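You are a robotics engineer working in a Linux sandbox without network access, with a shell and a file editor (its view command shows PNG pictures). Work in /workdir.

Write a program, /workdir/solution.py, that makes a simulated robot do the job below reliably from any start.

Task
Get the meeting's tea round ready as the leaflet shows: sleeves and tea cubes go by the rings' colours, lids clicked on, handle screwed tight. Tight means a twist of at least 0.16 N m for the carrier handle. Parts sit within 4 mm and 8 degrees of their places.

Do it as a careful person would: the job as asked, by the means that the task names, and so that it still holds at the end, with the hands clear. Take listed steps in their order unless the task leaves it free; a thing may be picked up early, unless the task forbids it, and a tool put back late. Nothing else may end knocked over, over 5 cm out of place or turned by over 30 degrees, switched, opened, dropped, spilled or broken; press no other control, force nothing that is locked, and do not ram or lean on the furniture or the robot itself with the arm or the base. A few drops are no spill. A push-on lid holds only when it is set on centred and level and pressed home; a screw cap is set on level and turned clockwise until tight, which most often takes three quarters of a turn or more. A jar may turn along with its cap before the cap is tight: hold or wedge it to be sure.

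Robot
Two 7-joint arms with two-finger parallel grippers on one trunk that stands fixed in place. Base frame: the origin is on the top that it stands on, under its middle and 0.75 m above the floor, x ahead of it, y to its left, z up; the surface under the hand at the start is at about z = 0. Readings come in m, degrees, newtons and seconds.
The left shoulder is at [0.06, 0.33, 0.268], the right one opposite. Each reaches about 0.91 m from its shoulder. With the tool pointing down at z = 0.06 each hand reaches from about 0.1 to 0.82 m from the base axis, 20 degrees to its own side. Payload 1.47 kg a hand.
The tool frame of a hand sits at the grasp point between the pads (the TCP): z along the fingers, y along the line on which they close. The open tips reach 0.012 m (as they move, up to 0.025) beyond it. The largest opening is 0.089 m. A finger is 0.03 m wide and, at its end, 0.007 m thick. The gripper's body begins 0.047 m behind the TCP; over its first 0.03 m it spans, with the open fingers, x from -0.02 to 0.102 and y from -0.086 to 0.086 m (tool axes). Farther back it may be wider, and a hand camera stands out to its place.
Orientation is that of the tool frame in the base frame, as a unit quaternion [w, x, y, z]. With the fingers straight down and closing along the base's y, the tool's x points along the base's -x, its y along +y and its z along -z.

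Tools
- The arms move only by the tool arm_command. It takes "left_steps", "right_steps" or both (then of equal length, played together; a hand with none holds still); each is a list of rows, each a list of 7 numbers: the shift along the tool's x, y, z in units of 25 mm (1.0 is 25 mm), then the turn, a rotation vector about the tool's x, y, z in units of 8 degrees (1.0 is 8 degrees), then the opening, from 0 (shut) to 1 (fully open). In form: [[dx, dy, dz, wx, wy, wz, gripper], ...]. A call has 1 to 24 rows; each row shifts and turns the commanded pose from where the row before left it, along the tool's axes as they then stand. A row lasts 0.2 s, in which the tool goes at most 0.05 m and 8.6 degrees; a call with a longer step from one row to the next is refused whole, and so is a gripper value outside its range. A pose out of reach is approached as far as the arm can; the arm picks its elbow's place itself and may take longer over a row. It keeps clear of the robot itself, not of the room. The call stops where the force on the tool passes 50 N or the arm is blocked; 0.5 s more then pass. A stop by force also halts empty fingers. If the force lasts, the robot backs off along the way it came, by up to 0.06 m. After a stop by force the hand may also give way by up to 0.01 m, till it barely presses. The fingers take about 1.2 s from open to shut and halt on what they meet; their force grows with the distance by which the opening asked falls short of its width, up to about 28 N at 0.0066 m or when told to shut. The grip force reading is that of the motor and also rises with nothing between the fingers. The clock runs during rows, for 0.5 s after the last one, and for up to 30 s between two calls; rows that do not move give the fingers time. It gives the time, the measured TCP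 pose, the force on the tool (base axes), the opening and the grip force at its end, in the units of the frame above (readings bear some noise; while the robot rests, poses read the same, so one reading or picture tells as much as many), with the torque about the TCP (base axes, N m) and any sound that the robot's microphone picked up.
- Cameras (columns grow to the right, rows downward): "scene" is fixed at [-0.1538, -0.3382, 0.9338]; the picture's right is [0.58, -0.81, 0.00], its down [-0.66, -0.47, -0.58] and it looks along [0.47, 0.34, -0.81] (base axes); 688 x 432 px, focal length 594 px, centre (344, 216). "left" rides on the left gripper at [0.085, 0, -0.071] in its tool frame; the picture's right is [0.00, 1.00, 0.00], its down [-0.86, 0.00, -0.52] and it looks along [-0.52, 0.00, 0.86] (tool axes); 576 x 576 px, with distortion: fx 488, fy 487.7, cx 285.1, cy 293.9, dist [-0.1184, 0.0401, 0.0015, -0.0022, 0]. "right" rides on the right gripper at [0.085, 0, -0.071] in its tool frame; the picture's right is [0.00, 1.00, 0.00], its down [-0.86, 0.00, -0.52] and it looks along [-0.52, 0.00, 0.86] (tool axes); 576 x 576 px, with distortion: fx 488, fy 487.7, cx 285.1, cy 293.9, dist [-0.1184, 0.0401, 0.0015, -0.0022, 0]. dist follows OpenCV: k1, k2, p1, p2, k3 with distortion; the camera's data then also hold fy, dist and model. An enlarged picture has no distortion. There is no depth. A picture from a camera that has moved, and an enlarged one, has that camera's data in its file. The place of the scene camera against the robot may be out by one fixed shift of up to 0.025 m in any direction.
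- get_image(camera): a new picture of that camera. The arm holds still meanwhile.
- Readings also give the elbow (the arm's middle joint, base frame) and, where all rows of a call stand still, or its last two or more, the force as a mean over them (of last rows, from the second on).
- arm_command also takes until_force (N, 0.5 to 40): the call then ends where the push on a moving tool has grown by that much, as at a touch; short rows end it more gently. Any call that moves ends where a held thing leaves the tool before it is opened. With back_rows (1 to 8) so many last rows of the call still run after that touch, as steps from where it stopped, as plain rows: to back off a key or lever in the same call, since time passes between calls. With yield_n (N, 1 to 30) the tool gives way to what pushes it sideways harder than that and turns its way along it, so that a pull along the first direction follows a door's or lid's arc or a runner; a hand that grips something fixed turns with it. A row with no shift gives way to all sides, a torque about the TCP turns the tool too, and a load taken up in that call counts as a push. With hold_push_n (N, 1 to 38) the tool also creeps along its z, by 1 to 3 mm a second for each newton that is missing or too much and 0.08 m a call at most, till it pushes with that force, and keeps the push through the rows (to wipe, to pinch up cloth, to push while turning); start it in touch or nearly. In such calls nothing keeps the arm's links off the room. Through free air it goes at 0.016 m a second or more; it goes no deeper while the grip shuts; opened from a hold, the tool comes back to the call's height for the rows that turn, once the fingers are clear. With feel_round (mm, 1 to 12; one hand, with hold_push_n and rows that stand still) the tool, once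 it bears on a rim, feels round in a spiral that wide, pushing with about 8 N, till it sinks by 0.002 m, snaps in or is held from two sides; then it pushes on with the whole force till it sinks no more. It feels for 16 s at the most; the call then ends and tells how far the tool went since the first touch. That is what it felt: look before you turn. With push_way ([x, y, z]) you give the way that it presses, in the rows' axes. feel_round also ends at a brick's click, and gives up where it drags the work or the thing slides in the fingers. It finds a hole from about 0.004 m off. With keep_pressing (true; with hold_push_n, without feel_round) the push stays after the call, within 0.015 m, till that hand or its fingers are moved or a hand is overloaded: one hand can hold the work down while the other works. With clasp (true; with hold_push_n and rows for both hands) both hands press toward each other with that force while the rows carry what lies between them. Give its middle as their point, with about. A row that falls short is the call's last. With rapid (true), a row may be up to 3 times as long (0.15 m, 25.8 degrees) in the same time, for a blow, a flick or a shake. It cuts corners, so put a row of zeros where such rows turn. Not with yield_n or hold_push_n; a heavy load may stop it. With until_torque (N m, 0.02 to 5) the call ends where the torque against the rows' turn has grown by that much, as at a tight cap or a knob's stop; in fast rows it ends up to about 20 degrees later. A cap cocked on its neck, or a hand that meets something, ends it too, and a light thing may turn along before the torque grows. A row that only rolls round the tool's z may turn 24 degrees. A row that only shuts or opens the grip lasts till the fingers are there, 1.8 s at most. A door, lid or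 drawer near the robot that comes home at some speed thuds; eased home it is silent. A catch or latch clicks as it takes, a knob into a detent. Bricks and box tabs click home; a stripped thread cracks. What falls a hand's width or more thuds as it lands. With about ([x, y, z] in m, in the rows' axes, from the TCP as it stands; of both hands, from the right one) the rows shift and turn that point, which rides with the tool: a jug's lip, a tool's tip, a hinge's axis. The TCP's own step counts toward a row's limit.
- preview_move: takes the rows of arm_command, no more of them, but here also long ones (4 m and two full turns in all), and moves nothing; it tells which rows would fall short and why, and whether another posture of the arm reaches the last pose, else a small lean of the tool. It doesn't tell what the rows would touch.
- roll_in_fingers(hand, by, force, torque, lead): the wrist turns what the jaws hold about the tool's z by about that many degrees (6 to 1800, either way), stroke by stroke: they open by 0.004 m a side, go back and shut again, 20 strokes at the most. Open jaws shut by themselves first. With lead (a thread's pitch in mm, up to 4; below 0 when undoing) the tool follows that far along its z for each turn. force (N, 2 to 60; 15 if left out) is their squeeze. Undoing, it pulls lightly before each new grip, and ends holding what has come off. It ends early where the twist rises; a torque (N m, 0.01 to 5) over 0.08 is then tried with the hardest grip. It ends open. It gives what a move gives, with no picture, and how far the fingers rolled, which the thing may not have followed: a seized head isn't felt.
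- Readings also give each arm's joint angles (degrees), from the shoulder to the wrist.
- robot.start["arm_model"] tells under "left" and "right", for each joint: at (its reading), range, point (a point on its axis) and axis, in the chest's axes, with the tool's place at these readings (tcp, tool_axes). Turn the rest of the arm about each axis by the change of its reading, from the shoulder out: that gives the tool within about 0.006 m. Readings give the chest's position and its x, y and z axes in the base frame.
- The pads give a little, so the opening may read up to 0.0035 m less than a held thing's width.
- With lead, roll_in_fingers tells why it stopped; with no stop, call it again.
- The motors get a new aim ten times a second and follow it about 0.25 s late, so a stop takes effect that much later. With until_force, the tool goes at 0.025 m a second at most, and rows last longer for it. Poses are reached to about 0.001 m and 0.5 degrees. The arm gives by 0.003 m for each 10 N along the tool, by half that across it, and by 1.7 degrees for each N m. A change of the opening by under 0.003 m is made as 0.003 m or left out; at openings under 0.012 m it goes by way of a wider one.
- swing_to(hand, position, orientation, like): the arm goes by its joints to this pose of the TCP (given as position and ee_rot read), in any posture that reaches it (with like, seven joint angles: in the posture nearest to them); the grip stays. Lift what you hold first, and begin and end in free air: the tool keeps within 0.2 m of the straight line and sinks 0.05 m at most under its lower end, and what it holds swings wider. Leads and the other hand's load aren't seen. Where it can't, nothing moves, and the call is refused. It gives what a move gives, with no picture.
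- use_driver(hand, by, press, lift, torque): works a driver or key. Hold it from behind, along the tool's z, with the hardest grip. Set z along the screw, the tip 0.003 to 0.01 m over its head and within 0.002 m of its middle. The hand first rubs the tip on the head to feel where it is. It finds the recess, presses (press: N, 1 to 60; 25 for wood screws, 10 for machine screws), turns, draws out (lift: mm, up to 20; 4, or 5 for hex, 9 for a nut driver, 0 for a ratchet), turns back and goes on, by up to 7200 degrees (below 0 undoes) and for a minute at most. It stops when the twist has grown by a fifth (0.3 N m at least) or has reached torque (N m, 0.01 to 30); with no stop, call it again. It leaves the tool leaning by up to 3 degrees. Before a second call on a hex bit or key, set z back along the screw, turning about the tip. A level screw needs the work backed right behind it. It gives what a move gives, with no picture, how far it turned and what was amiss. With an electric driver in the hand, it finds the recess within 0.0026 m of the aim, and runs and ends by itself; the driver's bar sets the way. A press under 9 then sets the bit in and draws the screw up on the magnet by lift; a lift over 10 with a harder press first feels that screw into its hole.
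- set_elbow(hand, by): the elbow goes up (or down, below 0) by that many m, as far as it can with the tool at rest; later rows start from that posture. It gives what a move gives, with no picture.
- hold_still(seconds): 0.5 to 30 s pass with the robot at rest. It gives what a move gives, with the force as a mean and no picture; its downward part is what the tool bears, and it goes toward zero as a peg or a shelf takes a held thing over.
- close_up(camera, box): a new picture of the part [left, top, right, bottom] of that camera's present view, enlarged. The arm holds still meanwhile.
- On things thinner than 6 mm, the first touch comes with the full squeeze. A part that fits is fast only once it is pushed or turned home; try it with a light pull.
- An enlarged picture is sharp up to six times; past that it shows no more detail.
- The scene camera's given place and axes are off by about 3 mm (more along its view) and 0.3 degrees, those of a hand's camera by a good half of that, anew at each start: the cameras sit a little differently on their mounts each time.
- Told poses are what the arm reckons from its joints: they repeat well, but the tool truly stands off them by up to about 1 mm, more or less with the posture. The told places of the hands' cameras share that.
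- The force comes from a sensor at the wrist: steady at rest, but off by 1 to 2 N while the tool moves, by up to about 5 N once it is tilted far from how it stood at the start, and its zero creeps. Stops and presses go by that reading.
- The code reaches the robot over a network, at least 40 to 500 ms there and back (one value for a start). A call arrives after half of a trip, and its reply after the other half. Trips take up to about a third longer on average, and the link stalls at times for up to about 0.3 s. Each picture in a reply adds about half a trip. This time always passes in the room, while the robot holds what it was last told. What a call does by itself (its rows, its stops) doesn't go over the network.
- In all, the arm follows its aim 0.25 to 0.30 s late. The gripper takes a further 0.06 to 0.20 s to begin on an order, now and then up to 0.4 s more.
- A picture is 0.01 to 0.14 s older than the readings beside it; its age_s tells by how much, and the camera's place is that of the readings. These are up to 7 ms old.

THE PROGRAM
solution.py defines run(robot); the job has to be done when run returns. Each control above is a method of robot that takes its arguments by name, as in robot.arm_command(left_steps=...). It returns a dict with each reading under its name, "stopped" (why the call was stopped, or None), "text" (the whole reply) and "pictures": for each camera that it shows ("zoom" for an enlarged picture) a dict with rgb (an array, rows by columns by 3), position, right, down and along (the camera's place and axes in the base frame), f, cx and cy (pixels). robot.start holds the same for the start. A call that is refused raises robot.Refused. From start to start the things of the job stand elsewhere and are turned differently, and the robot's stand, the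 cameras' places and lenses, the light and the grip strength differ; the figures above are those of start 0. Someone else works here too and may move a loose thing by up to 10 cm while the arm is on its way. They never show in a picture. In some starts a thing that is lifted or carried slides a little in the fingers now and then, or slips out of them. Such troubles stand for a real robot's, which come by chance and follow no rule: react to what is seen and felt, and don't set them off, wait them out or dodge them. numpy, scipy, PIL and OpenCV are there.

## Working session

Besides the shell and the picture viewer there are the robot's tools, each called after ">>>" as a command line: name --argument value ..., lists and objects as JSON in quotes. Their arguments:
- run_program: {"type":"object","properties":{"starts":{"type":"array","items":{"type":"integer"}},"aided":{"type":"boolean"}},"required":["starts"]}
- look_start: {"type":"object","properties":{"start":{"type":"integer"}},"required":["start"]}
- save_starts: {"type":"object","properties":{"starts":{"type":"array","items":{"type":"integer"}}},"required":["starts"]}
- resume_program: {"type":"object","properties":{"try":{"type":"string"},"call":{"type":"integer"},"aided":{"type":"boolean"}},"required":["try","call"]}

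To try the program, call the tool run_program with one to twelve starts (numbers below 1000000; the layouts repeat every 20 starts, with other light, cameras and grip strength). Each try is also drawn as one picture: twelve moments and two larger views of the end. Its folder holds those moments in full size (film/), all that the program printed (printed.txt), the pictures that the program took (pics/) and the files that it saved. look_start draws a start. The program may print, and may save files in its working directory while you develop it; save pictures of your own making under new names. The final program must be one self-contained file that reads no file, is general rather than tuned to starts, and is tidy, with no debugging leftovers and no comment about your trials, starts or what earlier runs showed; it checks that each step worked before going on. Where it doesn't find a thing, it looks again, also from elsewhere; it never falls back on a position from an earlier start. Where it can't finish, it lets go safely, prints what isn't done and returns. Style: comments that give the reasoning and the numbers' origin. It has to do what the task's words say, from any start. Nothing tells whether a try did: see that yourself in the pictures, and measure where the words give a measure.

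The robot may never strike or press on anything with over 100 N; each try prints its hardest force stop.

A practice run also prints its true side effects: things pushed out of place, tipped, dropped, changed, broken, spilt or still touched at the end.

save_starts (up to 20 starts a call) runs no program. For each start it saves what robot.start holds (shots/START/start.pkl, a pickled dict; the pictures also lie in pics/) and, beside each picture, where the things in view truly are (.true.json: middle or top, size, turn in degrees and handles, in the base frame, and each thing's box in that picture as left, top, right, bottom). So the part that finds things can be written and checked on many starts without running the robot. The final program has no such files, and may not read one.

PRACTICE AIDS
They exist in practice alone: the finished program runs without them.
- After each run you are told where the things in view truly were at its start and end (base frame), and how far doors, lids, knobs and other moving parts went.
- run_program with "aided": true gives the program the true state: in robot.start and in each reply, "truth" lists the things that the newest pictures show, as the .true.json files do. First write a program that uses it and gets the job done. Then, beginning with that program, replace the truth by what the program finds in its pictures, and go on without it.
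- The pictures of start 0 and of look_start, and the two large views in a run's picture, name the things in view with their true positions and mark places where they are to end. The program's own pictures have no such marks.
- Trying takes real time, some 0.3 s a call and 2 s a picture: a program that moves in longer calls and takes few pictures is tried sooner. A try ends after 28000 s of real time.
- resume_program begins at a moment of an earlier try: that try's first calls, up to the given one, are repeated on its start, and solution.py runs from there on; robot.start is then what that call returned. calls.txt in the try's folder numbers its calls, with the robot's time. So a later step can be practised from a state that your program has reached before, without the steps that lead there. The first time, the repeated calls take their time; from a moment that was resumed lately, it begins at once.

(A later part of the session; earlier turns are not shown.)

```bash
cd /workdir && cat src/h_job.py
```

```text
# -------------------------------------------------------------------------------------- the job

# In the leaflet's order: how high each kind's origin ends over the carrier's face, and how far it
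# sinks to get there from where it is clear of what takes it (mm).
SEATS = {"sleeve": (-6, 6), "cup": (-22, 44), "cube": (-5, 55), "lid": (33.5, 4.5), "card": (0, 12), "handle": (0, 16.5)}
RIM = CARRIER_TOP + 38 * MM     # of a cup in its well
# The most that the fingers may be pitched against a thing's axis when it is put into its place.
STEEPEST = {"sleeve": 30, "cup": 30, "cube": 30, "lid": 0, "card": 0, "handle": 0}
TIGHT = 0.24    # N m: half as much again as asked for, as the wrist's sensor is off by up to 0.04


def turns_alike(kind):
    """The turns about its own axis that leave a thing as the leaflet shows it."""
    return {"cube": (0, 90, 180, 270), "card": (0, 180), "lid": (0,)}.get(kind, range(0, 360, 15))


def place_of(kind, well=None):
    """A thing's pose in the carrier's frame. The lids' sip marks point to the card's side."""
    spot = CARRIER.SLOT * (1, 1, 0) if kind == "card" else np.zeros(3) if well is None else well
    return pose(spot + SEATS[kind][0] * MM * Z, turn(Z, 180 * (kind == "lid")))


class Job:
    def __init__(self, robot):
        self.bench = Bench(robot)
        self.rings = None

    def run(self):
        self.rings = self.rings or dict(zip(self.bench.survey(), CARRIER.WELLS))
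        for kind in SEATS:
            self.step([thing for thing in self.bench.things if thing.kind == kind])

    def step(self, things):
        """Put all these things into their places, those by the hand that is at work first."""
        bench = self.bench
        while True:
            left = [t for t in things if t.place is None]
            if not left:
                return
            thing = min(left, key=lambda t: (t.failures, t.lost or min(
                (length(t.middle - hand.base) for hand in bench.working), default=0)))
            if thing.failures >= 5:
                raise Unfinished(f"the {thing.name} could not be put into its place")
            if thing.lost:
                bench.find(thing)
            try:
                done = self.bring(thing, self.place_for(thing, things))
            except Slipped:
                hand, = bench.working
                thing.T, thing.lost, bench.held, done = pose(hand.T[:3, 3] * (1, 1, 0)), True, None, False
                hand.set_opening(FULL_OPENING / 2)
            thing.failures += not done

    def place_for(self, thing, alike):
        """Sleeves and cubes go by their colour; a cup or a lid takes the nearest free well."""
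        if thing.kind in ("card", "handle"):
            return place_of(thing.kind)
        wells = [well for colour, well in self.rings.items() if thing.colour in (colour, None)
                 and not any(t.place is not None and length((t.place[:3, 3] - well)[:2]) < 0.01 for t in alike)]
        return place_of(thing.kind, min(wells, key=lambda well: length(apply(self.bench.carrier, well) - thing.middle)))

    def bring(self, thing, place):
        """One try at putting the thing into its place; whether it is seen to sit there."""
        bench = self.bench
        receivers = [t for t in bench.things if t.place is not None and length((t.place - place)[:2, 3]) < 0.01]

        def plan():
            # A cube is let go with its middle 7 mm under the rim.
            raised = shifted(bench.carrier @ place, 36 * MM * Z * (thing.kind == "cube"))
            goals = [raised @ pose(R=turn(Z, a)) for a in turns_alike(thing.kind)]
            return choose(bench, thing, goals, STEEPEST[thing.kind], receivers) or choose(bench, thing, self.free_spots(thing), 90)

        chosen = self.take(thing, plan)
        if chosen is None:
            return False
        if length(apply(inverse(bench.carrier), chosen.goal[:3, 3])[:2]) > 0.15:
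            return self.stand_up(thing, chosen) and self.bring(thing, place)
        return self.put(thing, chosen, place, receivers)

    def free_spots(self, thing):
        """Poses in which the thing would stand upright on the mat with room all round."""
        cloud = self.bench.cloud(thing)[:, :2]
        spots = sorted(apply(self.bench.home, MAT_SPOTS), key=lambda p: length(p - thing.middle))
        spots = [p for p in spots if np.linalg.norm(cloud - p[:2], axis=1).min() > 0.06][:6]
        return [pose(p - lowest(thing.shape, np.eye(4)) * Z, turn(Z, a)) for p in spots for a in range(0, 360, 20)]

    # Taking

    def hover(self, thing, plan):
        """Plan, and bring the open hand over the thing."""
        chosen = plan()
        if chosen is not None:
            chosen.hand.asked = chosen.opening
            self.bench.travel(chosen.hand, thing.T @ chosen.hold @ pose(-HOVER * Z))
        return chosen

    def take(self, thing, plan):
        """Look at the thing from close by, go down round it, look again and grip. Gives the plan
        that was followed, or None with the hand empty and clear."""
        bench = self.bench
        chosen = self.hover(thing, plan)
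        if chosen is None:
            return None
        view, planned = chosen.hand.look(), thing.T
        bench.review(view, thing)
        if not bench.inspect(view, thing, nearby(thing)):
            return None
        if thing.kind == "lid":
            thing.T = turned_to_mark(view, thing.T)
        change = inverse(planned) @ thing.T
        if length(change[:3, 3]) > 3 * MM or np.degrees(length(rotvec(change[:3, :3]))) > 3:
            chosen = self.hover(thing, plan)
            if chosen is None:
                return None

        hand, grasp, planned = chosen.hand, thing.T @ chosen.hold, thing.middle
        thing.tries.append(grasp)
        hand.move(grasp, until_force=3)
        there = length((hand.T - grasp)[:3, 3]) < 4 * MM and bench.inspect(hand.look(), thing, [thing.T], 3 * MM)
        if there and length(thing.middle - planned) < 4 * MM:
            hand.set_opening(chosen.grip.squeeze, gripping=True)
            # The opening may read 3.5 mm under a held thing's width, and a wall's bend adds to it.
            if max(chosen.grip.width - 5 * MM, hand.asked + 1.5 * MM) < hand.opening < chosen.grip.width + 5 * MM:
                chosen.hold = centred(thing, inverse(hand.T) @ thing.T, chosen)
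                bench.held = thing
                return chosen
        self.let_go(hand, chosen.opening)
        return None

    def let_go(self, hand, opening, back=HOVER):
        hand.set_opening(opening)
        self.bench.held = None
        hand.move(hand.T @ pose(-back * Z))

    # Carrying

    def carry(self, thing, plan, goal):
        """Carry the thing to the pose `goal` and look at how it sits in the fingers now. Gives that picture."""
        hand = plan.hand
        self.bench.travel(hand, goal @ plan.hold, apply(inverse(plan.hold), thing.shape.skin))
        return self.look_at_load(thing, plan)

    def look_at_load(self, thing, plan):
        hand = plan.hand
        view = hand.look()
        expected = hand.T @ inverse(plan.hold)
        # Between flat pads a thing can slide, and swing about the closing line; a round one can
        # also rock a little.
        rock = 0.2 if thing.kind in ("cube", "card") else 3
        give = (5, 1.5 if plan.grip.wall else 0.5, 5, rock, 12, 3 if plan.grip.wall else 0.2)
        pivot = apply(hand.T, (tip_reach(hand.opening) - 5 * MM) * Z)
        fits = []
        for slide, swing in itertools.product((0, 6 * MM), (0, -12, 12)):
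            start = shifted(turned(expected, turn(hand.T[:3, 1], swing), pivot), -slide * Z)
            T = fit([view], thing.shape, start, give, 4 * MM, colour=thing.tint, axes=hand.T[:3, :3])
            fits.append((support([view], thing.shape, T, colour=thing.tint)[0], T))
            if fits[0][0] > 0.85:
                break
        score, thing.T = max(fits, key=lambda f: f[0])
        if score < GONE:
            thing.T = expected
        plan.hold = inverse(thing.T) @ hand.T
        return view

    def stand_up(self, thing, plan):
        """Set the thing down upright on the mat, to be taken anew from above."""
        hand = plan.hand
        self.carry(thing, plan, shifted(plan.goal, 15 * MM * Z))
        level = levelled(thing.T, thing.T[:3, 3])
        hand.settle(level @ plan.hold)
        hand.move(shifted(hand.T, (MAT_TOP - 3 * MM - lowest(thing.shape, level)) * Z), 0.002, until_force=2)
        thing.T = hand.T @ inverse(plan.hold)
        self.let_go(hand, plan.grip.width + 14 * MM if plan.grip.wall else 2 * thing.shape.skin[:, 1].max() + 20 * MM)
        return self.bench.inspect(hand.look(), thing, nearby(thing)) and tilt(thing.T) < 10

    # Putting

    def aim(self, thing, plan, place, view, receivers):
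        """Where the thing is to end, from a picture that shows both it and the carrier."""
        bench = self.bench
        others = bench.occluders()[1:] + [(thing.shape, thing.T)]
        T = fit([view], CARRIER, bench.carrier, (2, 2, 0.1, 0.1, 0.1, 1), 3 * MM, others)
        if support([view], CARRIER, T, others)[0] > GONE:
            bench.move_carrier(pose([*T[:2, 3], CARRIER_TOP], turn(Z, heading(T[:3, 0]))))
        goal = bench.carrier @ place
        for cup in receivers:
            if cup.kind == "cup":
                others = bench.occluders(cup) + [(thing.shape, thing.T)]
                cup.T = fit([view], CUP, cup.T, (0.7, 0.7, 0.3, 0.3, 0.3, 1), 2 * MM, others)
                goal[:2, 3] = apply(cup.T, CUP.height * Z)[:2]
        # Of the turns that count as the same, the one nearest to how the thing is held.
        now = heading(levelled(thing.T, thing.middle)[:3, 0]) - heading(goal[:3, 0])
        exact = {"cube": 90, "card": 180, "lid": 360}.get(thing.kind)
        return goal @ pose(R=turn(Z, now - wrap(now, exact) if exact else now))

    def put(self, thing, plan, place, receivers):
        bench, hand = self.bench, plan.hand
        clear = (SEATS[thing.kind][1] + 10) * MM * Z
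        view = self.carry(thing, plan, shifted(pose((bench.carrier @ place)[:3, 3], plan.goal[:3, :3]), clear))
        goal = self.aim(thing, plan, place, view, receivers)
        hand.settle(shifted(goal, clear) @ plan.hold)
        fitted = getattr(self, f"lower_{thing.kind}")(thing, plan, goal)
        left_at, thing.T = hand.T @ inverse(plan.hold), goal
        self.let_go(hand, plan.grip.width + (3 if thing.kind == "cube" else 12) * MM, 80 * MM)
        if thing.kind == "cube":
            seen = self.square_up(hand, thing, bench.carrier @ place)
        else:
            seen = bench.inspect(hand.look(), thing, [goal, left_at], 3 * MM)
        if seen and fitted and misplaced(thing, bench.carrier @ place) < 0.8:
            thing.place = place
        return thing.place is not None

    def touch_down(self, plan, goal, force=2):
        """Lower the thing at 10 mm a second till it bears; gives how far it is over its goal."""
        plan.hand.move(shifted(goal, -2 * MM * Z) @ plan.hold, 0.002, until_force=force)
        return (plan.hand.T @ inverse(plan.hold) - goal)[2, 3]

    def lower_sleeve(self, thing, plan, goal):
        self.touch_down(plan, shifted(goal, 1 * MM * Z))
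        return True

    def lower_cup(self, thing, plan, goal):
        plan.hand.move(shifted(goal, 12 * MM * Z) @ plan.hold, until_force=2)
        return self.lower_sleeve(thing, plan, goal)

    def lower_cube(self, thing, plan, goal):
        """The fingers' backing strips don't fit into a cup, so the tips go in by 5 mm only."""
        T = goal @ plan.hold
        dip = 5 * MM if angle_between(T[:3, 2], -Z) < 6 else 2 * MM
        tips = apply(T, corners(gripper_boxes(plan.grip.width)[:2]))[:, 2].min()
        plan.hand.move(shifted(T, (RIM - dip - tips) * Z), 0.003, until_force=2)
        return True

    def square_up(self, hand, cube, goal):
        """A cube hops by a few millimetres as it lands. Shut fingers do fit into the cup: pressed
        on the cube's top they drag it to its goal. Gives whether the cube is in the cup."""
        hand.asked = 0
        for tries_left in (3, 2, 1, 0):
            R = pointing(heading(hand.T[:3, 0]))
            # The camera looks nearly straight into the cup from here.
            hand.move(pose(goal[:3, 3] + 0.11 * Z - 0.045 * R[:, 0], R))
            starts = [turned(cube.T, turn(Z, a), cube.middle) for a in (0, -22, 22, 45)]
            if not self.bench.inspect(hand.look(), cube, starts):
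                return False
            if misplaced(cube, goal) < 0.45 or not tries_left:
                return True
            offset = (goal[:3, 3] - cube.middle) * (1, 1, 0)
            twist = turn(Z, wrap(heading(goal[:3, 0]) - heading(cube.T[:3, 0]), 90))
            touch = pose(goal[:3, 3] - 0.7 * offset + (CUBE.high[2] + tip_reach(0)) * Z, R)
            hand.settle(shifted(touch, 45 * MM * Z))
            hand.move(shifted(touch, 5 * MM * Z), until_force=2)
            hand.move(shifted(touch, -2 * MM * Z), 0.002, until_force=1.5)
            dragged = shifted(turned(hand.T, twist, cube.middle), offset)
            hand.command(3 * [hand.T] + hand.way(hand.T, dragged, 0.001)[:18] + 2 * [dragged], hold_push_n=3)
            hand.move(shifted(hand.T, 50 * MM * Z))
            cube.T = goal

    def lower_lid(self, thing, plan, goal):
        """A centred lid drops over the rim and stops 1 mm short of home; one that is off by more
        than about 1.5 mm bears on the rim 3 mm higher, and must not be pressed there."""
        hand = plan.hand
        hand.heard = ""
        if self.touch_down(plan, goal) > 2.8 * MM:
            hand.press(8, feel_round=3)
        for force in (12, 18, 25, 32, 38):
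            if "snap" not in hand.heard:
                hand.press(force)
        return "snap" in hand.heard

    def lower_card(self, thing, plan, goal):
        if self.touch_down(plan, goal, 3) > 4 * MM:
            plan.hand.press(8, feel_round=3)
        return True

    def lower_handle(self, thing, plan, goal):
        """The handle slips 12 mm over the stud before its thread starts; three turns make it tight."""
        hand = plan.hand
        if self.touch_down(plan, goal, 3) > 10 * MM:
            hand.press(8, feel_round=3)
        for _ in range(3):
            hand.note(hand.robot.roll_in_fingers(hand=hand.side, by=1440, force=25, torque=TIGHT, lead=1.25))
            if "torque" in hand.stop:
                return True
        return False


def centred(thing, in_tool, plan):
    """The tool's pose in the thing's frame once the pads have closed on it and centred it."""
    met = apply(in_tool, plan.grip.height * Z)
    if thing.kind in ("cube", "card"):
        face = max((side * axis for axis in in_tool[:3, :3].T for side in (-1, 1)), key=lambda axis: axis[1])
        in_tool = turned(in_tool, turn_onto(face, Y), met)
    return inverse(shifted(in_tool, (apply(inverse(plan.hold), plan.grip.height * Z) - met) * Y))


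def misplaced(thing, goal):
    """How far the thing is from its goal, as a share of the 4 mm and 8 degrees allowed."""
    off = inverse(goal) @ thing.T
    twist = wrap(heading(off[:3, 0]), 90) if thing.kind in ("cube", "card") else 0
    return max(length(apply(off, thing.shape.middle) - thing.shape.middle) / (4 * MM), np.hypot(tilt(off), twist) / 8)


def run(robot):
    job = Job(robot)
    try:
        job.run()
    except Unfinished as reason:
        print(f"Not finished: {reason}.")
    job.bench.use(None)
```

```bash
cd /workdir && cat src/a_geometry.py src/b_shapes.py
```

```text
"""Get the tea round ready as the leaflet shows.

The leaflet's steps: the sleeves go into the wells of their colour, a cup into each sleeve, a tea
cube of the ring's colour into each cup, a lid onto each cup, the room card into the slot, and the
handle onto the stud.

Everything is found with the hand cameras, by fitting the known outline of a part to the edges in
a picture. Lengths are in metres and angles in degrees; a pose is a 4 x 4 matrix in the base frame.
The sizes of the parts and of the gripper were measured in enlarged pictures.
"""
import itertools

import cv2
import numpy as np
from scipy.optimize import least_squares
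from scipy.spatial.transform import Rotation

MM = 0.001
X, Y, Z = np.eye(3)


# ------------------------------------------------------------------------------------ geometry

def unit(v):
    v = np.asarray(v, float)
    return v / np.maximum(np.linalg.norm(v, axis=-1, keepdims=True), 1e-12)


def length(v):
    return float(np.linalg.norm(v))


def wrap(angle, period=360.0):
    return (angle + period / 2) % period - period / 2


def heading(v):
    return float(np.degrees(np.arctan2(v[1], v[0])))


def angle_between(a, b):
    return float(np.degrees(np.arccos(np.clip(unit(a) @ unit(b), -1, 1))))


def from_rotvec(radians):
    return cv2.Rodrigues(np.asarray(radians, float))[0]


def rotvec(R):
    return Rotation.from_matrix(R).as_rotvec()


def turn(axis, degrees):
    return from_rotvec(unit(axis) * np.radians(degrees))


def turn_onto(a, b):
    """The shortest turn that takes direction a to direction b."""
    axis = np.cross(a, b)
    if length(axis) < 1e-9:
        axis = np.cross(a, X if abs(a[0]) < 0.9 else Y)
    return turn(axis, angle_between(a, b))


def pose(p=(0, 0, 0), R=np.eye(3)):
    T = np.eye(4)
    T[:3, :3], T[:3, 3] = R, p
    return T


def inverse(T):
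    return pose(-T[:3, :3].T @ T[:3, 3], T[:3, :3].T)


def apply(T, points):
    return np.asarray(points, float) @ T[:3, :3].T + T[:3, 3]


def shifted(T, by):
    return pose(T[:3, 3] + by, T[:3, :3])


def turned(T, R, about):
    """The pose T after the turn R (base axes) about the point `about`."""
    return pose(about + R @ (T[:3, 3] - about), R @ T[:3, :3])


def tilt(T):
    return angle_between(T[:3, 2], Z)


def levelled(T, about):
    return turned(T, turn_onto(T[:3, 2], Z), about)


# -------------------------------------------------------------------------------------- shapes
# A shape tells, in its own frame, which edges an eye sees on it (points with their tangents) and
# which points it hides from that eye. `skin` is a cloud of points on it, for clearance checks.

def circle(radius, height, count):
    a = (np.arange(count) + 0.5) * 2 * np.pi / count
    out = np.stack([np.cos(a), np.sin(a), 0 * a], 1)
    return radius * out + height * Z, np.cross(Z, out)


class Round:
    """A turned shape about z. The outline is a list of (radius, height) in mm.

    creases: the corners of the outline that show as edges. walls: the pieces of the outline whose
    flanks show as edges. bead: (radius, height, thickness / 2) of a rolled rim.
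    """

    def __init__(self, outline, creases, walls, bead=None):
        self.outline = np.array(outline, float) * MM
        self.creases, self.walls = creases, walls
        self.bead = None if bead is None else np.array(bead) * MM
        self.radius, self.height = self.outline.max(0)
        self.middle, self.size = Z * self.height / 2, np.hypot(2 * self.radius, self.height)
        rings = [a + (b - a) * s for a, b in zip(self.outline, self.outline[1:])
                 for s in np.arange(0, 1, 1 / np.ceil(length(b - a) / (8 * MM)))]
        self.skin = np.vstack([circle(r, h, 1 + int(r / (1.2 * MM)))[0] for r, h in rings])

    def edges(self, eye):
        parts = [circle(*self.outline[i], 64) for i in self.creases]
        for i in self.walls:
            (r0, h0), (r1, h1) = self.outline[i:i + 2]
            # A cone's flank lies where its surface normal is square to the line of sight.
            cosine = (r0 + (r1 - r0) / (h1 - h0) * (eye[2] - h0)) / max(length(eye[:2]), 1e-9)
            if abs(cosine) < 1:
                for side in (-1, 1):
                    out = turn(Z, heading(eye) + side * np.degrees(np.arccos(cosine))) @ X
                    a, b = r0 * out + h0 * Z, r1 * out + h1 * Z
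                    s = np.linspace(0.1, 0.9, 3 + int(abs(h1 - h0) / (2.5 * MM)))[:, None]
                    parts.append((a + s * (b - a), np.tile(unit(b - a), (len(s), 1))))
        points, tangents = (np.vstack(p) for p in zip(*parts))
        seen = ~self.hides(points, eye)
        parts = [(points[seen], tangents[seen])]
        if self.bead is not None:
            core, along = circle(*self.bead[:2], 64)
            across = unit(np.cross(along, eye - core)) * self.bead[2]
            seen = ~self.hides(core + 4 * MM * unit(eye - core), eye)
            parts += [((core + side * across)[seen], along[seen]) for side in (-1, 1)]
        return tuple(np.vstack(p) for p in zip(*parts))

    def hides(self, points, eye):
        way = unit(eye - points)
        start = points + 1.5 * MM * way
        hidden = np.zeros(len(points), bool)
        with np.errstate(all="ignore"):
            for (r0, h0), (r1, h1) in zip(self.outline, self.outline[1:]):
                if h0 == h1:
                    t = (h0 - start[:, 2]) / way[:, 2]
                    r = np.hypot(*(start[:, :2] + t[:, None] * way[:, :2]).T)
                    hidden |= (t > 0) & (r > min(r0, r1)) & (r < max(r0, r1))
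                    continue
                slope = (r1 - r0) / (h1 - h0)
                r = r0 + slope * (start[:, 2] - h0)
                a = (way[:, :2] ** 2).sum(1) - (slope * way[:, 2]) ** 2
                b = (start[:, :2] * way[:, :2]).sum(1) - r * slope * way[:, 2]
                root = np.sqrt(b * b - a * ((start[:, :2] ** 2).sum(1) - r * r))
                for t in ((-b - root) / a, (-b + root) / a):
                    h = start[:, 2] + t * way[:, 2]
                    hidden |= (t > 0) & (h > min(h0, h1)) & (h < max(h0, h1))
        return hidden


def stroke(middle, along, half, out, eye):
    """Points on a straight edge, running so that the eye sees the side `out` on the same hand of all."""
    along = along * np.sign(np.cross(along, middle - eye) @ out)
    s = np.linspace(-0.8, 0.8, 12 if half > 5 * MM else 4)[:, None]
    return middle + s * half * along, np.tile(along, (len(s), 1))


class Block:
    """A box between the corners low and high, its edges rounded by `bevel` (mm). What shows of it
    is its outline, as far as that lies over the height `hidden` (mm)."""

    def __init__(self, low, high, bevel=0.0, hidden=-np.inf):
        self.low, self.high, self.bevel, self.hidden = np.array(low) * MM, np.array(high) * MM, bevel * MM, hidden * MM
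        self.middle, self.size = (self.low + self.high) / 2, length(self.high - self.low)
        steps = [np.linspace(a, b, 2 + int((b - a) / (8 * MM))) for a, b in zip(self.low, self.high)]
        grid = np.array(list(itertools.product(*steps)))
        self.skin = grid[(np.isclose(grid, self.low) | np.isclose(grid, self.high)).any(1)]

    def edges(self, eye):
        half, axes, parts = (self.high - self.low) / 2, np.eye(3), []
        for k, si, sj in itertools.product(range(3), (-1, 1), (-1, 1)):
            i, j = (k + 1) % 3, (k + 2) % 3
            if (si * (eye - self.middle)[i] > half[i]) != (sj * (eye - self.middle)[j] > half[j]):
                core = si * (half[i] - self.bevel) * axes[i] + sj * (half[j] - self.bevel) * axes[j]
                out = unit(np.cross(axes[k], eye - self.middle - core))
                out *= np.sign(out @ core)
                parts.append(stroke(self.middle + core + self.bevel * out, axes[k], half[k], out, eye))
        points, tangents = (np.vstack(p) for p in zip(*parts))
        return points[points[:, 2] > self.hidden], tangents[points[:, 2] > self.hidden]

    def hides(self, points, eye):
        return crosses(np.array([[self.low, self.high]]), points, eye)


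class Labelled:
    """A tea cube with the white label of each face that shows, as (normal, lengthwise, crosswise)."""

    HALF = 10.6 * MM, 4 * MM

    def __init__(self, labels):
        self.labels = labels

    def edges(self, eye):
        parts = [CUBE.edges(eye)]
        for (normal, *axes), k, side in itertools.product(self.labels, (0, 1), (-1, 1)):
            middle = normal * CUBE.high + side * self.HALF[k] * axes[k]
            parts.append(stroke(middle, axes[1 - k], self.HALF[1 - k], -side * axes[k], eye))
        return tuple(np.vstack(p) for p in zip(*parts))


class Carrier:
    """The carrier. Its origin is the foot of the stud, and the card's slot lies toward -x."""

    WELLS = [np.array([x, y, 0]) * 48 * MM for x in (-1, 1) for y in (-1, 1)]
    RING = 30.2 * MM, 36.55 * MM
    BODY = Block((-108, -96, -28), (96, 96, 0))
    SOCKET = Block((-106, -32, 0), (-94, 32, 12))
    SLOT = np.array([-100, 0, 12]) * MM
    STUD = Block((-4, -4, 0), (4, 4, 16.5))
    middle, size = np.zeros(3), BODY.size
    skin = np.vstack([BODY.skin[BODY.skin[:, 2] > -20 * MM], SOCKET.skin, STUD.skin])

    def edges(self, eye):
        rings = [circle(r, 0, 48) for r in self.RING]
        points = np.vstack([well + p for well in self.WELLS for p, _ in rings])
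        tangents = np.vstack([t for _ in self.WELLS for _, t in rings])
        seen = ~self.SOCKET.hides(points, eye) & ~self.STUD.hides(points, eye)
        return points[seen], tangents[seen]

    def hides(self, points, eye):
        return self.BODY.hides(points + 1.5 * MM * unit(eye - points), eye)


SLEEVE = Round([(26.6, 0), (30, 28), (27.9, 28), (24.5, 0), (26.6, 0)], creases=[0, 1, 2, 3], walls=[0])
CUP = Round([(0, 0), (22.1, 0), (29.1, 57), (31, 58), (29.7, 60), (28.3, 58), (21.5, 3), (0, 3)],
            creases=[1], walls=[1], bead=(29.7, 58.6, 1.3))
LID = Round([(0, 0), (32.5, 0), (32.5, 5.6), (31.2, 7), (26.9, 7), (24.5, 17), (21.9, 17), (21.2, 14.3), (0, 14.3)],
            creases=[1, 2, 5, 6, 7], walls=[4])
HANDLE = Round([(0, 0), (14, 0), (14, 16), (9, 16), (9, 92), (16, 100), (16, 122), (12, 127), (0, 127)],
               creases=[1, 2, 4, 7], walls=[1, 3, 4, 5, 6])
CUBE = Block((-12, -12, -12), (12, 12, 12), bevel=1)
CARD = Block((-2, -28, 0), (2, 28, 46))
STANDING_CARD = Block((-2, -28, 0), (2, 28, 46), hidden=13)     # its foot is in the holder or the slot
HOLDER = Block((-6.5, -32, 0), (6.5, 32, 10))
CARRIER = Carrier()

MAT_TOP, CARRIER_TOP = 8 * MM, 36 * MM


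def tip_reach(opening):
    """How far the finger tips stand beyond the TCP: they swing on links 55 mm long, from 25 mm
    when nearly shut to 12 mm when open."""
    return float(np.sqrt(0.055 ** 2 - (opening / 2 - 0.009) ** 2) - 0.030)


def gripper_boxes(opening):
    """The gripper as boxes in the tool frame: an array of their low and high corners.

    The first ten are the fingers: pad, backing strip, knuckle and the two links that flare out,
    for either side. Then come the body, the wrist and the camera.
    """
    w, tip = opening / 2 / MM, tip_reach(opening) / MM
    finger = [(15.5, w, w + 7, tip - 38, tip), (8, w + 7, w + 13, tip - 39, tip - 7),
              (14, w + 2, w + 19, tip - 52, tip - 38), (8, w + 15, w + 30, tip - 66, tip - 46),
              (8, w + 25, min(w + 50, 86), -85, tip - 56)]
    boxes = [[(-x, min(s * y0, s * y1), z0), (x, max(s * y0, s * y1), z1)]
             for x, y0, y1, z0, z1 in finger for s in (-1, 1)]
    boxes += [[(-33, -51, -68), (33, 51, -47)], [(-52, -55, -260), (52, 55, -68)], [(25, -20, -120), (106, 20, -52)]]
    return np.array(boxes) * MM


def corners(boxes):
    return np.array([corner for low, high in boxes for corner in itertools.product(*zip(low, high))])


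def gap(boxes, points):
    """The least distance from the boxes to the points, up to 30 mm; below zero if one is inside."""
    points = points[((points > boxes.min((0, 1)) - 30 * MM) & (points < boxes.max((0, 1)) + 30 * MM)).all(1)]
    over = np.maximum(boxes[:, :1] - points, points - boxes[:, 1:])
    return (np.linalg.norm(np.maximum(over, 0), axis=2) + np.minimum(over.max(2), 0)).min(initial=30 * MM)


def crosses(boxes, points, eye):
    """Which lines of sight from the eye to the points pass through one of the boxes."""
    with np.errstate(all="ignore"):
        t = (boxes[:, :, None] - points) / (eye - points)
    enter, leave = t.min(1).max(2), t.max(1).min(2)
    return ((enter < leave) & (leave > 0) & (enter < 1)).any(0)
```

```bash
cd /workdir && cat src/c_view.py src/d_find.py
```

```text
# ------------------------------------------------------------------------- pictures and fitting

def camera_pose(picture):
    axes = np.array([picture["right"], picture["down"], picture["along"]], float).T
    return pose(picture["position"], Rotation.from_matrix(axes).as_matrix())


class View:
    """One picture of a hand camera, with where it was taken from."""

    def __init__(self, picture, tool, opening, mount=np.eye(4), gains=np.ones(3)):
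        self.told, self.tool = camera_pose(picture), tool
        self.focal = np.array([picture["f"], picture.get("fy", picture["f"])], float)
        # The told centre counts from the picture's corner, array indices from a pixel's middle.
        self.centre = np.array([picture["cx"], picture["cy"]]) - 0.5
        self.lens = np.array(picture.get("dist", np.zeros(5)), float)
        self.raw = np.asarray(picture["rgb"], np.uint8)
        self.fingers = gripper_boxes(opening)[:10] + np.array([[-1.0], [1.0]]) * MM
        self.adjust(mount, gains)

    def adjust(self, mount, gains):
        """Apply the camera's calibration: how it sits on its mount, and its colour cast."""
        self.T = self.told @ mount
        self.eye = self.T[:3, 3]
        self.rgb = cv2.GaussianBlur(self.raw * np.float32(gains), (0, 0), 0.8)
        # The square root evens out the contrast of edges in bright and in dark places.
        self.tone = np.sqrt(self.rgb / max(float(np.median(self.rgb)), 20.0))
        self.layers = {}

    def project(self, points):
        local = apply(inverse(self.T), points)
        x, y = np.clip(local[..., :2] / np.maximum(local[..., 2:], 1e-3), -1.5, 1.5).T
        k1, k2, p1, p2, k3 = self.lens
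        r2 = x * x + y * y
        bend = 1 + r2 * (k1 + r2 * (k2 + r2 * k3))
        return np.stack([x * bend + 2 * p1 * x * y + p2 * (r2 + 2 * x * x),
                         y * bend + p1 * (r2 + 2 * y * y) + 2 * p2 * x * y], -1) * self.focal + self.centre

    def rays(self, pixels):
        flat = ((np.reshape(pixels, (-1, 1, 2)) - self.centre) / self.focal).astype(float)
        flat = cv2.undistortPoints(flat, np.eye(3), self.lens)[:, 0]
        return unit(np.c_[flat, np.ones(len(flat))]) @ self.T[:3, :3].T

    def at_height(self, pixels, height):
        rays = self.rays(pixels)
        return self.eye + rays * ((height - self.eye[2]) / np.minimum(rays[:, 2], -1e-3))[:, None]

    def pixel_size(self, point):
        return length(point - self.eye) / self.focal[0]

    def sees(self, points, others=()):
        """Which points lie in the picture, with no finger and none of the others in front."""
        pixels = self.project(points)
        seen = ((pixels > 3) & (pixels < np.array(self.rgb.shape[1::-1]) - 4)).all(1)
        back = inverse(self.tool)
        seen &= ~crosses(self.fingers, apply(back, points), apply(back, self.eye))
        ways = unit(points - self.eye)
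        for shape, T in others:
            toward = apply(T, shape.middle) - self.eye
            near = seen & (toward @ toward - (ways @ toward) ** 2 < (0.55 * shape.size) ** 2)
            if near.any():
                back = inverse(T)
                seen[near] = ~shape.hides(apply(back, points[near]), apply(back, self.eye))
        return seen

    def sample(self, image, pixels):
        pixels = np.asarray(pixels, np.float32)
        grid = pixels.reshape(len(pixels), -1, 2)
        values = cv2.remap(image, grid, None, cv2.INTER_LINEAR, borderMode=cv2.BORDER_REPLICATE)
        return values.reshape(*pixels.shape[:-1], -1)


# What to weigh red, green and blue with, to tell how strongly a pixel leans toward each colour.
TINTS = {"red": (1, -1, 0), "green": (-1, 1, 0), "blue": (-1, 0, 1), "yellow": (0, 1, -1), "orange": (1, 0, -1)}

# A step of this much a pixel in View.tone counts as a clear edge; the grain stays under half of it.
CLEAR_EDGE = 0.012


def with_labels(view, T, others, colour):
    """The cube at T with its labels, each running the way along which its face is paler."""
    eye, labels = apply(inverse(T), view.eye), []
    ends = np.array(list(itertools.product((-8.5, -6.5, 6.5, 8.5), (-2, 0, 2)))) * MM
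    for k in range(3):
        normal, *axes = np.roll(np.eye(3), -k, 0) * np.sign(eye[k])
        if unit(eye - normal * CUBE.high) @ normal > 0.25:
            ways = np.array([axes, axes[::-1]])
            points = apply(T, normal * CUBE.high + ends @ ways).reshape(-1, 3)
            seen = view.sees(points, others).reshape(2, -1)
            if seen.sum(1).min() > 2:
                rgb = view.sample(view.rgb, view.project(points))
                tints = (rgb @ TINTS[colour] / (rgb.sum(1) + 12)).reshape(2, -1)
                labels.append((normal, *ways[np.argmin((tints * seen).sum(1) / seen.sum(1))]))
    return Labelled(labels)


def match_edges(view, shape, T, reach, others=(), colour=None):
    """Pair the shape's edges with those in the picture, up to `reach` pixels to either side.

    Gives the points (shape's frame), their edges' normals in the picture, the pixels where the
    edges were found, and how clear each is (0 to 1). With a colour, only a step from that colour
    to less of it counts, in the edge's own direction, which keeps print from being taken for edges.
    """
    if shape is CUBE:
        shape = with_labels(view, T, others, colour)
    local, tangents = shape.edges(apply(inverse(T), view.eye))
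    points = apply(T, local)
    seen = view.sees(points, others)
    local, points, tangents = local[seen], points[seen], tangents[seen] @ T[:3, :3].T
    if len(local) == 0:
        return local, np.zeros((0, 2)), np.zeros((0, 2)), np.zeros(0)
    pixels = view.project(points)
    along = unit(view.project(points + 0.1 * MM * tangents) - pixels)
    normals = np.stack([along[:, 1], -along[:, 0]], 1)
    steps = np.arange(-np.ceil(reach) - 2, np.ceil(reach) + 2.01, 0.5)
    line = pixels[:, None] + steps[:, None] * normals[:, None]
    image = view.tone if colour is None else view.rgb
    profile = sum(view.sample(image, line + k * along[:, None]) for k in (-2, -1, 0, 1, 2)) / 5
    slope = profile[:, 2:] - profile[:, :-2]
    if colour is None:
        slope = np.sqrt((slope ** 2).mean(2))
    else:
        slope = np.maximum(-slope @ TINTS[colour], 0) / (profile.sum(2).mean(1, keepdims=True) + 12)
    before, here, after, steps = slope[:, :-2], slope[:, 1:-1], slope[:, 2:], steps[2:-2]
    peaks = (here >= before) & (here > after)
    merit = peaks * np.sqrt(np.minimum(here, 4 * CLEAR_EDGE)) * np.exp(-(steps / reach) ** 2)
    pick = np.arange(len(local)), merit.argmax(1)
    bend = np.minimum(before[pick] - 2 * here[pick] + after[pick], -1e-9)
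    offset = steps[pick[1]] + np.clip(0.25 * (before[pick] - after[pick]) / bend, -0.5, 0.5)
    clear = peaks[pick] * np.clip(2 * here[pick] / CLEAR_EDGE - 0.6, 0, 1)
    return local, normals, pixels + offset[:, None] * normals, clear


def misses(view, T, match):
    local, normals, found, _ = match
    return ((view.project(apply(T, local)) - found) * normals).sum(1)


def support(views, shape, T, others=(), colour=None):
    """The share of the shape's visible edges that the pictures bear out, and how many there are."""
    borne = count = 0
    for view in views:
        slack = max(1.2, 0.5 * MM / view.pixel_size(T[:3, 3]))
        match = match_edges(view, shape, T, 2 * slack, others, colour)
        if len(match[0]):
            borne += (match[3] * (np.abs(misses(view, T, match)) < slack)).sum()
            count += len(match[0])
    return borne / max(count, 1), count


def fit(views, shape, T, give, reach=4 * MM, others=(), colour=None, axes=np.eye(3)):
    """Move the shape from the pose T until its edges lie on those in the pictures.

    `give` tells how far it is expected to shift along (mm) and turn about the axes, which settles
    what the pictures leave open.
    """
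    both = np.kron(np.eye(2), axes)
    stiffness = both @ np.diag(np.r_[np.array(give[:3]) * MM, np.radians(give[3:])] ** -2) @ both.T
    moved = np.zeros(6)
    for share in (1, 1, 0.7, 0.5, 0.35, 0.25, 0, 0):
        rows, errors, weights, scales = [], [], [], []
        middle = apply(T, shape.middle)
        for view in views:
            pixels = max(share * reach / view.pixel_size(middle), 2.0)
            match = match_edges(view, shape, T, pixels, others, colour)
            if len(match[0]) == 0:
                continue
            points = apply(T, match[0])
            here = view.project(points)
            pull = np.stack([((view.project(points + 0.01 * MM * axis) - here) * match[1]).sum(1)
                             for axis in (X, Y, Z)], 1) / (0.01 * MM)
            rows.append(np.c_[pull, np.cross(points - middle, pull)])
            errors.append(((here - match[2]) * match[1]).sum(1))
            weights.append(match[3])
            scales.append(np.full(len(points), 0.35 * pixels))
        if not rows:
            break
        J, e, w, scale = np.vstack(rows), np.hstack(errors), np.hstack(weights), np.hstack(scales)
        step = np.zeros(6)
        for _ in range(4):
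            # Neighbouring points err alike, so each counts as if it were off by two pixels.
            robust = w / (1 + ((e + J @ step) / scale) ** 2) / 4
            step = -np.linalg.solve(J.T @ (robust[:, None] * J) + stiffness, J.T @ (robust * e) + stiffness @ moved)
        moved += step
        T = shifted(turned(T, from_rotvec(step[3:]), middle), step[:3])
    return T


def calibrate(views, carrier):
    """From pictures of the carrier taken all round: how the camera sits on its mount, and where
    the carrier stands as this arm reckons. Both are solved together, as the rings stay put."""
    matches = [match_edges(view, CARRIER, fit([view], CARRIER, carrier, (20, 20, 20, 5, 5, 5)), 2.0) for view in views]

    def solution(x):
        return (pose(x[:3] * MM, from_rotvec(np.radians(x[3:6]))),
                pose(carrier[:3, 3] + x[6:9] * MM, from_rotvec(np.radians(x[9:])) @ carrier[:3, :3]))

    def residuals(x):
        mount, T = solution(x)
        for view in views:
            view.T = view.told @ mount
        # What each may be off by (mm and degrees): the mount as the robot's data tell, the carrier
        # freely on the mat but hardly in height or tilt.
        leeway = np.array([2, 2, 2, 0.3, 0.3, 0.3, 20, 20, 0.3, 0.2, 0.2, 10])
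        return np.hstack([m[3] * misses(view, T, m) / 2 for view, m in zip(views, matches)] + [x / leeway])

    return solution(least_squares(residuals, np.zeros(12), loss="soft_l1", f_scale=1.0).x)


# ------------------------------------------------------------------------------- finding things

# Hue (from, to) and saturation (from, to), once the carrier's face has been made grey. The table
# has the yellow things' hue but only 0.35 of saturation.
COLOURS = {"red": (-20, 11, 0.42, 1), "green": (90, 165, 0.2, 1), "blue": (200, 240, 0.36, 1),
           "yellow": (35, 60, 0.56, 1), "orange": (13, 28, 0.64, 1), "wood": (14, 33, 0.36, 0.68)}
RING_COLOURS = ("green", "blue", "red", "yellow")
SHAPES = {"sleeve": SLEEVE, "cup": CUP, "cube": CUBE, "lid": LID, "card": CARD, "handle": HANDLE}


class Thing:
    def __init__(self, kind, colour):
        self.kind, self.colour, self.shape = kind, colour, SHAPES[kind]
        self.T = None           # where it was last seen
        self.lost = True        # it is not known to be there
        self.place = None       # the pose in the carrier's frame that it has been put into
        self.tries = []         # the tool's pose at each try to take it
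        self.failures = 0
        # Printed things are fitted by their colour's outline.
        self.tint = colour if kind in ("cube", "card") else None
        self.outline = STANDING_CARD if kind == "card" else self.shape

    @property
    def name(self):
        return f"{self.colour} {self.kind}" if self.colour in RING_COLOURS else self.kind

    @property
    def middle(self):
        return apply(self.T, self.shape.middle)


def is_colour(rgb, colour):
    hsv = cv2.cvtColor(np.float32(rgb).reshape(1, -1, 3), cv2.COLOR_RGB2HSV)[0]
    low, high, pale, full = COLOURS[colour]
    match = ((hsv[:, 0] - low) % 360 <= high - low) & (hsv[:, 1] >= pale) & (hsv[:, 1] <= full) & (hsv[:, 2] > 14)
    return match.reshape(np.shape(rgb)[:-1])


def colours_at(view, points, others=()):
    seen = view.sees(points, others)
    return view.sample(view.rgb, view.project(points))[seen]


def edge_planes(view):
    """For every edge pixel: its ray, and the normal of the plane through the eye and that edge."""
    if "edges" not in view.layers:
        dx, dy = (cv2.Sobel(view.tone, cv2.CV_32F, *d, scale=1 / 8) for d in ((1, 0), (0, 1)))
        scale = 100 / CLEAR_EDGE
        rows, columns = np.nonzero(cv2.Canny(np.int16(dx * scale), np.int16(dy * scale), 70, 130, L2gradient=True))
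        xx, xy, yy = (cv2.GaussianBlur((a * b).sum(2), (0, 0), 1.5)[rows, columns]
                      for a, b in ((dx, dx), (dx, dy), (dy, dy)))
        across = 0.5 * np.arctan2(2 * xy, xx - yy)
        pixels = np.stack([columns, rows], 1).astype(float)
        rays = view.rays(pixels)
        planes = unit(np.cross(rays, view.rays(pixels + np.stack([-np.sin(across), np.cos(across)], 1))))
        view.layers["edges"] = pixels, rays, planes
    return view.layers["edges"]


def leaning(*angles):
    """Directions that lean from upright by these angles, about 10 degrees apart."""
    return [turn(Z, a) @ turn(Y, lean) @ Z for lean in angles
            for a in np.linspace(0, 360, max(1, int(36 * np.sin(np.radians(lean)))), endpoint=False)]


def find_circles(view, radius, height, normals, colour=None, count=12):
    """Centres and normals of circles of this radius whose centre lies at this height.

    Each edge pixel votes for the two centres from which such a circle would touch it.
    """
    pixels, rays, planes = edge_planes(view)
    keep = rays[:, 2] < -0.3
    if colour is not None:
        near = cv2.dilate(np.uint8(is_colour(view.rgb, colour)), np.ones((5, 5), np.uint8))
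        keep &= near[pixels[:, 1].astype(int), pixels[:, 0].astype(int)] > 0
    rays, planes = rays[keep], planes[keep]
    cell, size = 2 * MM, 500
    corner = view.eye[:2] - cell * size / 2
    layers = []
    for normal in normals:
        out = np.cross(unit(np.cross(normal, planes)), normal) * radius
        votes = np.zeros(size * size)
        for side in (-1, 1):
            reach = (height + side * out[:, 2] - view.eye[2]) / rays[:, 2]
            i, j = np.floor((view.eye[:2] + reach[:, None] * rays[:, :2] - side * out[:, :2] - corner) / cell).T
            inside = (i >= 0) & (i < size) & (j >= 0) & (j < size)
            votes += np.bincount((i * size + j)[inside].astype(int), reach[inside], size * size)
        layers.append(cv2.GaussianBlur(np.float32(votes).reshape(size, size), (0, 0), 0.8))
    best = np.max(layers, 0) / (view.focal[0] * 2 * np.pi * radius)
    peaks = np.argwhere((best == cv2.dilate(best, np.ones((11, 11), np.uint8))) & (best > 0.025))
    peaks = sorted(peaks, key=lambda p: -best[tuple(p)])[:count]
    return [(np.r_[corner + (p + 0.5) * cell, height], normals[int(np.argmax([v[tuple(p)] for v in layers]))])
            for p in peaks]


def find_blobs(view, colour, height, smallest, largest):
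    """Middles of the patches of a colour whose area (mm2) fits, taken to lie at this height."""
    mask = cv2.morphologyEx(np.uint8(is_colour(view.rgb, colour)), cv2.MORPH_OPEN, np.ones((2, 2), np.uint8))
    # Closing by 8 mm joins the halves of a face that its label parts.
    bridge = int(8 * MM * view.focal[0] / max(view.eye[2] - height, 0.08)) | 1
    mask = cv2.morphologyEx(mask, cv2.MORPH_CLOSE, cv2.getStructuringElement(cv2.MORPH_ELLIPSE, (bridge, bridge)))
    found = []
    for contour in cv2.findContours(mask, cv2.RETR_EXTERNAL, cv2.CHAIN_APPROX_SIMPLE)[0]:
        moments = cv2.moments(cv2.convexHull(contour))
        if moments["m00"] > 20:
            middle = view.at_height([moments["m10"] / moments["m00"], moments["m01"] / moments["m00"]], height)[0]
            if smallest < moments["m00"] * (view.pixel_size(middle) / MM) ** 2 < largest:
                found.append(middle)
    return found


def find_carrier(view):
    """The carrier's pose from its four rings; its slot is the darkest of the four sides."""
    rings = [c for c, _ in find_circles(view, CARRIER.RING[1], CARRIER_TOP, [Z])]
    pitch = length(CARRIER.WELLS[0] - CARRIER.WELLS[1])
    best, found = 0.6, None
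    for a, b in itertools.permutations(rings, 2):
        if abs(length(a - b) - pitch) < 5 * MM:
            R = turn(Z, heading(b - a))
            T = fit([view], CARRIER, pose((a + b) / 2 + R @ Y * pitch / 2, R), (20, 20, 10, 2, 2, 10), 5 * MM)
            share, count = support([view], CARRIER, T)
            if share > best and count > 300:
                best, found = share, T
    if found is None:
        return None

    def brightness(T):
        seen = colours_at(view, apply(T, CARRIER.SLOT + np.linspace(-0.02, 0.02, 9)[:, None] * Y))
        return seen.mean() if len(seen) else np.inf

    return min((pose([*found[:2, 3], CARRIER_TOP], turn(Z, heading(found[:3, 0]) + a)) for a in (0, 90, 180, 270)),
               key=brightness)


def white_balance(views, carrier):
    """Gains that make the carrier's face grey."""
    face = apply(carrier, circle(22 * MM, 0, 16)[0])
    grey = np.median(np.vstack([view.sample(view.raw, view.project(face)) for view in views]), 0)
    return grey.mean() / grey


def ring_colour(views, carrier, well):
    ring = apply(carrier, well + circle(np.mean(CARRIER.RING), 0, 24)[0])
    seen = np.vstack([colours_at(view, ring) for view in views])
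    return max(RING_COLOURS, key=lambda colour: is_colour(seen, colour).sum())


def guesses(view, kind, colour):
    """Places in the picture where such a thing may lie, each as a list of poses to try."""
    def hung(rim, circles):
        return [[pose(centre - rim * up, turn_onto(Z, up)) for up in (normal, Z)] for centre, normal in circles]

    if kind == "sleeve":
        return hung(28 * MM, find_circles(view, 29 * MM, 35 * MM, leaning(0, 10), colour, 4))
    if kind == "cup":
        return hung(58.6 * MM, find_circles(view, 29.7 * MM, 64 * MM, leaning(0, 10, 20)))
    if kind == "lid":
        return hung(5 * MM, find_circles(view, 32.5 * MM, 12 * MM, leaning(0, 10), count=16))
    if kind == "cube":
        return [cube_poses(middle) for middle in find_blobs(view, colour, 18 * MM, 250, 1700)]
    if kind == "card":
        return [[pose(middle - 28 * MM * Z, turn(Z, a)) for a in range(0, 180, 15)]
                for middle in find_blobs(view, colour, 36 * MM, 100, 3500)]
    knob = 111 * MM
    lying = [[pose(middle - knob * (turn(Z, a) @ X), turn(Z, a) @ turn(Y, 90)) for a in range(0, 360, 4)]
             for middle in find_blobs(view, "wood", 20 * MM, 400, 2000)]
    return lying + [[pose(middle - knob * Z)] for middle in find_blobs(view, "wood", MAT_TOP + knob, 400, 2000)]


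def cube_poses(middle):
    """A cube lies flat, or askew on the mat's edge."""
    return [pose(middle, turn_onto(Z, up) @ turn(Z, a)) for up in [Z] + leaning(22)[::2] for a in (0, 30, 60)]


def looks_right(view, thing, T, others):
    """Whether the colours at the pose T are those of the thing. None where it isn't in sight."""
    def ring(radius, height):
        return colours_at(view, apply(T, circle(radius * MM, height * MM, 32)[0]), others)

    if thing.kind == "sleeve":
        rim = ring(29, 28)
        return is_colour(rim, thing.colour).mean() > 0.5 if len(rim) > 6 else None
    if thing.kind in ("cup", "lid"):
        rim, beside = (ring(29.7, 59.5), ring(36, 59.5)) if thing.kind == "cup" else (ring(28, 7), ring(38, 7))
        if min(len(rim), len(beside)) < 6:
            return None
        grey = np.median(np.ptp(rim, axis=1) / (rim.max(1) + 8)) < 0.3
        # In blue light the white rim outshines both the mat and the beige table.
        brighter = np.median(rim[:, 2]) / np.median(beside[:, 2])
        return grey and (brighter > 1.1 if thing.kind == "cup" else brighter < 1.35)
    if thing.kind == "handle":
        knob = colours_at(view, apply(T, np.linspace(104, 118, 8)[:, None] * MM * Z), others)
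        return is_colour(knob, "wood").mean() > 0.4 if len(knob) > 3 else None
    return True


def lowest(shape, T):
    return apply(T, shape.skin)[:, 2].min()


def judge(views, thing, T, others):
    """How well the pictures bear out the thing at the pose T, from 0 to 1. Wrong colours count
    against it, but can't outweigh edges that fit all round."""
    share, count = support(views, thing.outline, T, others, thing.tint)
    verdicts = [v for v in (looks_right(view, thing, T, others) for view in views) if v is not None]
    if count < (20 if thing.tint else 70):
        return 0.0
    return share if verdicts and np.mean(verdicts) >= 0.5 else share - 0.2


def upright(thing, T):
    """The same pose told so that z points up, where the thing is alike either way."""
    if thing.kind != "cube":
        return T
    up = max((side * axis for axis in (X, Y, Z) for side in (-1, 1)), key=lambda axis: T[2, :3] @ axis)
    return T @ pose(R=turn_onto(Z, up))


def best_pose(views, thing, starts, others, reach=4 * MM):
    """The best of the fits from these starts, with its score. Most things stand level, so a
    level pose wins a near tie."""
    def rough(T):
        clear = np.hstack([match_edges(view, thing.outline, T, reach / view.pixel_size(T[:3, 3]), colour=thing.tint)[3]
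                           for view in views])
        return clear.sum() / max(len(clear), 40)

    def fitted(T, rock):
        T = upright(thing, fit(views, thing.outline, T, (20, 20, 4, rock, rock, 30), reach, others, thing.tint))
        return judge(views, thing, T, others), T

    starts = sorted(starts, key=rough)[-6:] if len(starts) > 30 else starts
    score, T = max((fitted(T, 15) for T in starts), key=lambda f: f[0])
    if tilt(T) < 30:
        level_score, level = fitted(levelled(T, apply(T, thing.shape.middle)), 0.1)
        if level_score > score - 0.04:
            return level_score, level
    return score, T


def search(views, thing, others, allowed):
    """The poses of all such things that the pictures show where `allowed` says, the surest first."""
    found, tried = [], []
    for view in views:
        for starts in guesses(view, thing.kind, thing.colour):
            middle = np.mean([apply(T, thing.shape.middle) for T in starts], 0)
            if not allowed(middle) or any(length(middle - sure) < 20 * MM for sure in tried):
                continue
            score, T = best_pose([view], thing, starts, others)
            showing = [v for v in views if v.sees(apply(T, thing.shape.middle)[None], others)[0]]
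            if score > 0.35 and showing:
                score, T = best_pose(showing, thing, [T], others, 3 * MM)
                if score > 0.5 and -6 * MM < lowest(thing.shape, T) < MAT_TOP + 6 * MM:
                    found.append((score, T))
                    tried += [apply(T, thing.shape.middle)] * int(score > 0.8)
    kept = []
    for score, T in sorted(found, key=lambda f: -f[0]):
        if all(length(apply(T, thing.shape.middle) - apply(other, thing.shape.middle)) > 35 * MM for _, other in kept):
            kept.append((score, T))
    return kept


def turned_to_mark(view, T):
    """A lid's pose with x toward its sip mark: an 8 mm patch on the top ring that stands out."""
    ring = apply(T, circle(23.2 * MM, 17 * MM, 120)[0])
    grey = view.sample(view.tone, view.project(ring)).mean(1)
    near, round_about = (np.median([np.roll(grey, k) for k in range(-n, n + 1)], 0) for n in (2, 12))
    stands_out = sum(np.roll(np.abs(near - round_about), k) for k in range(-3, 4))
    return T @ pose(R=turn(Z, 3 * (np.argmax(stands_out * view.sees(ring)) + 0.5)))
```

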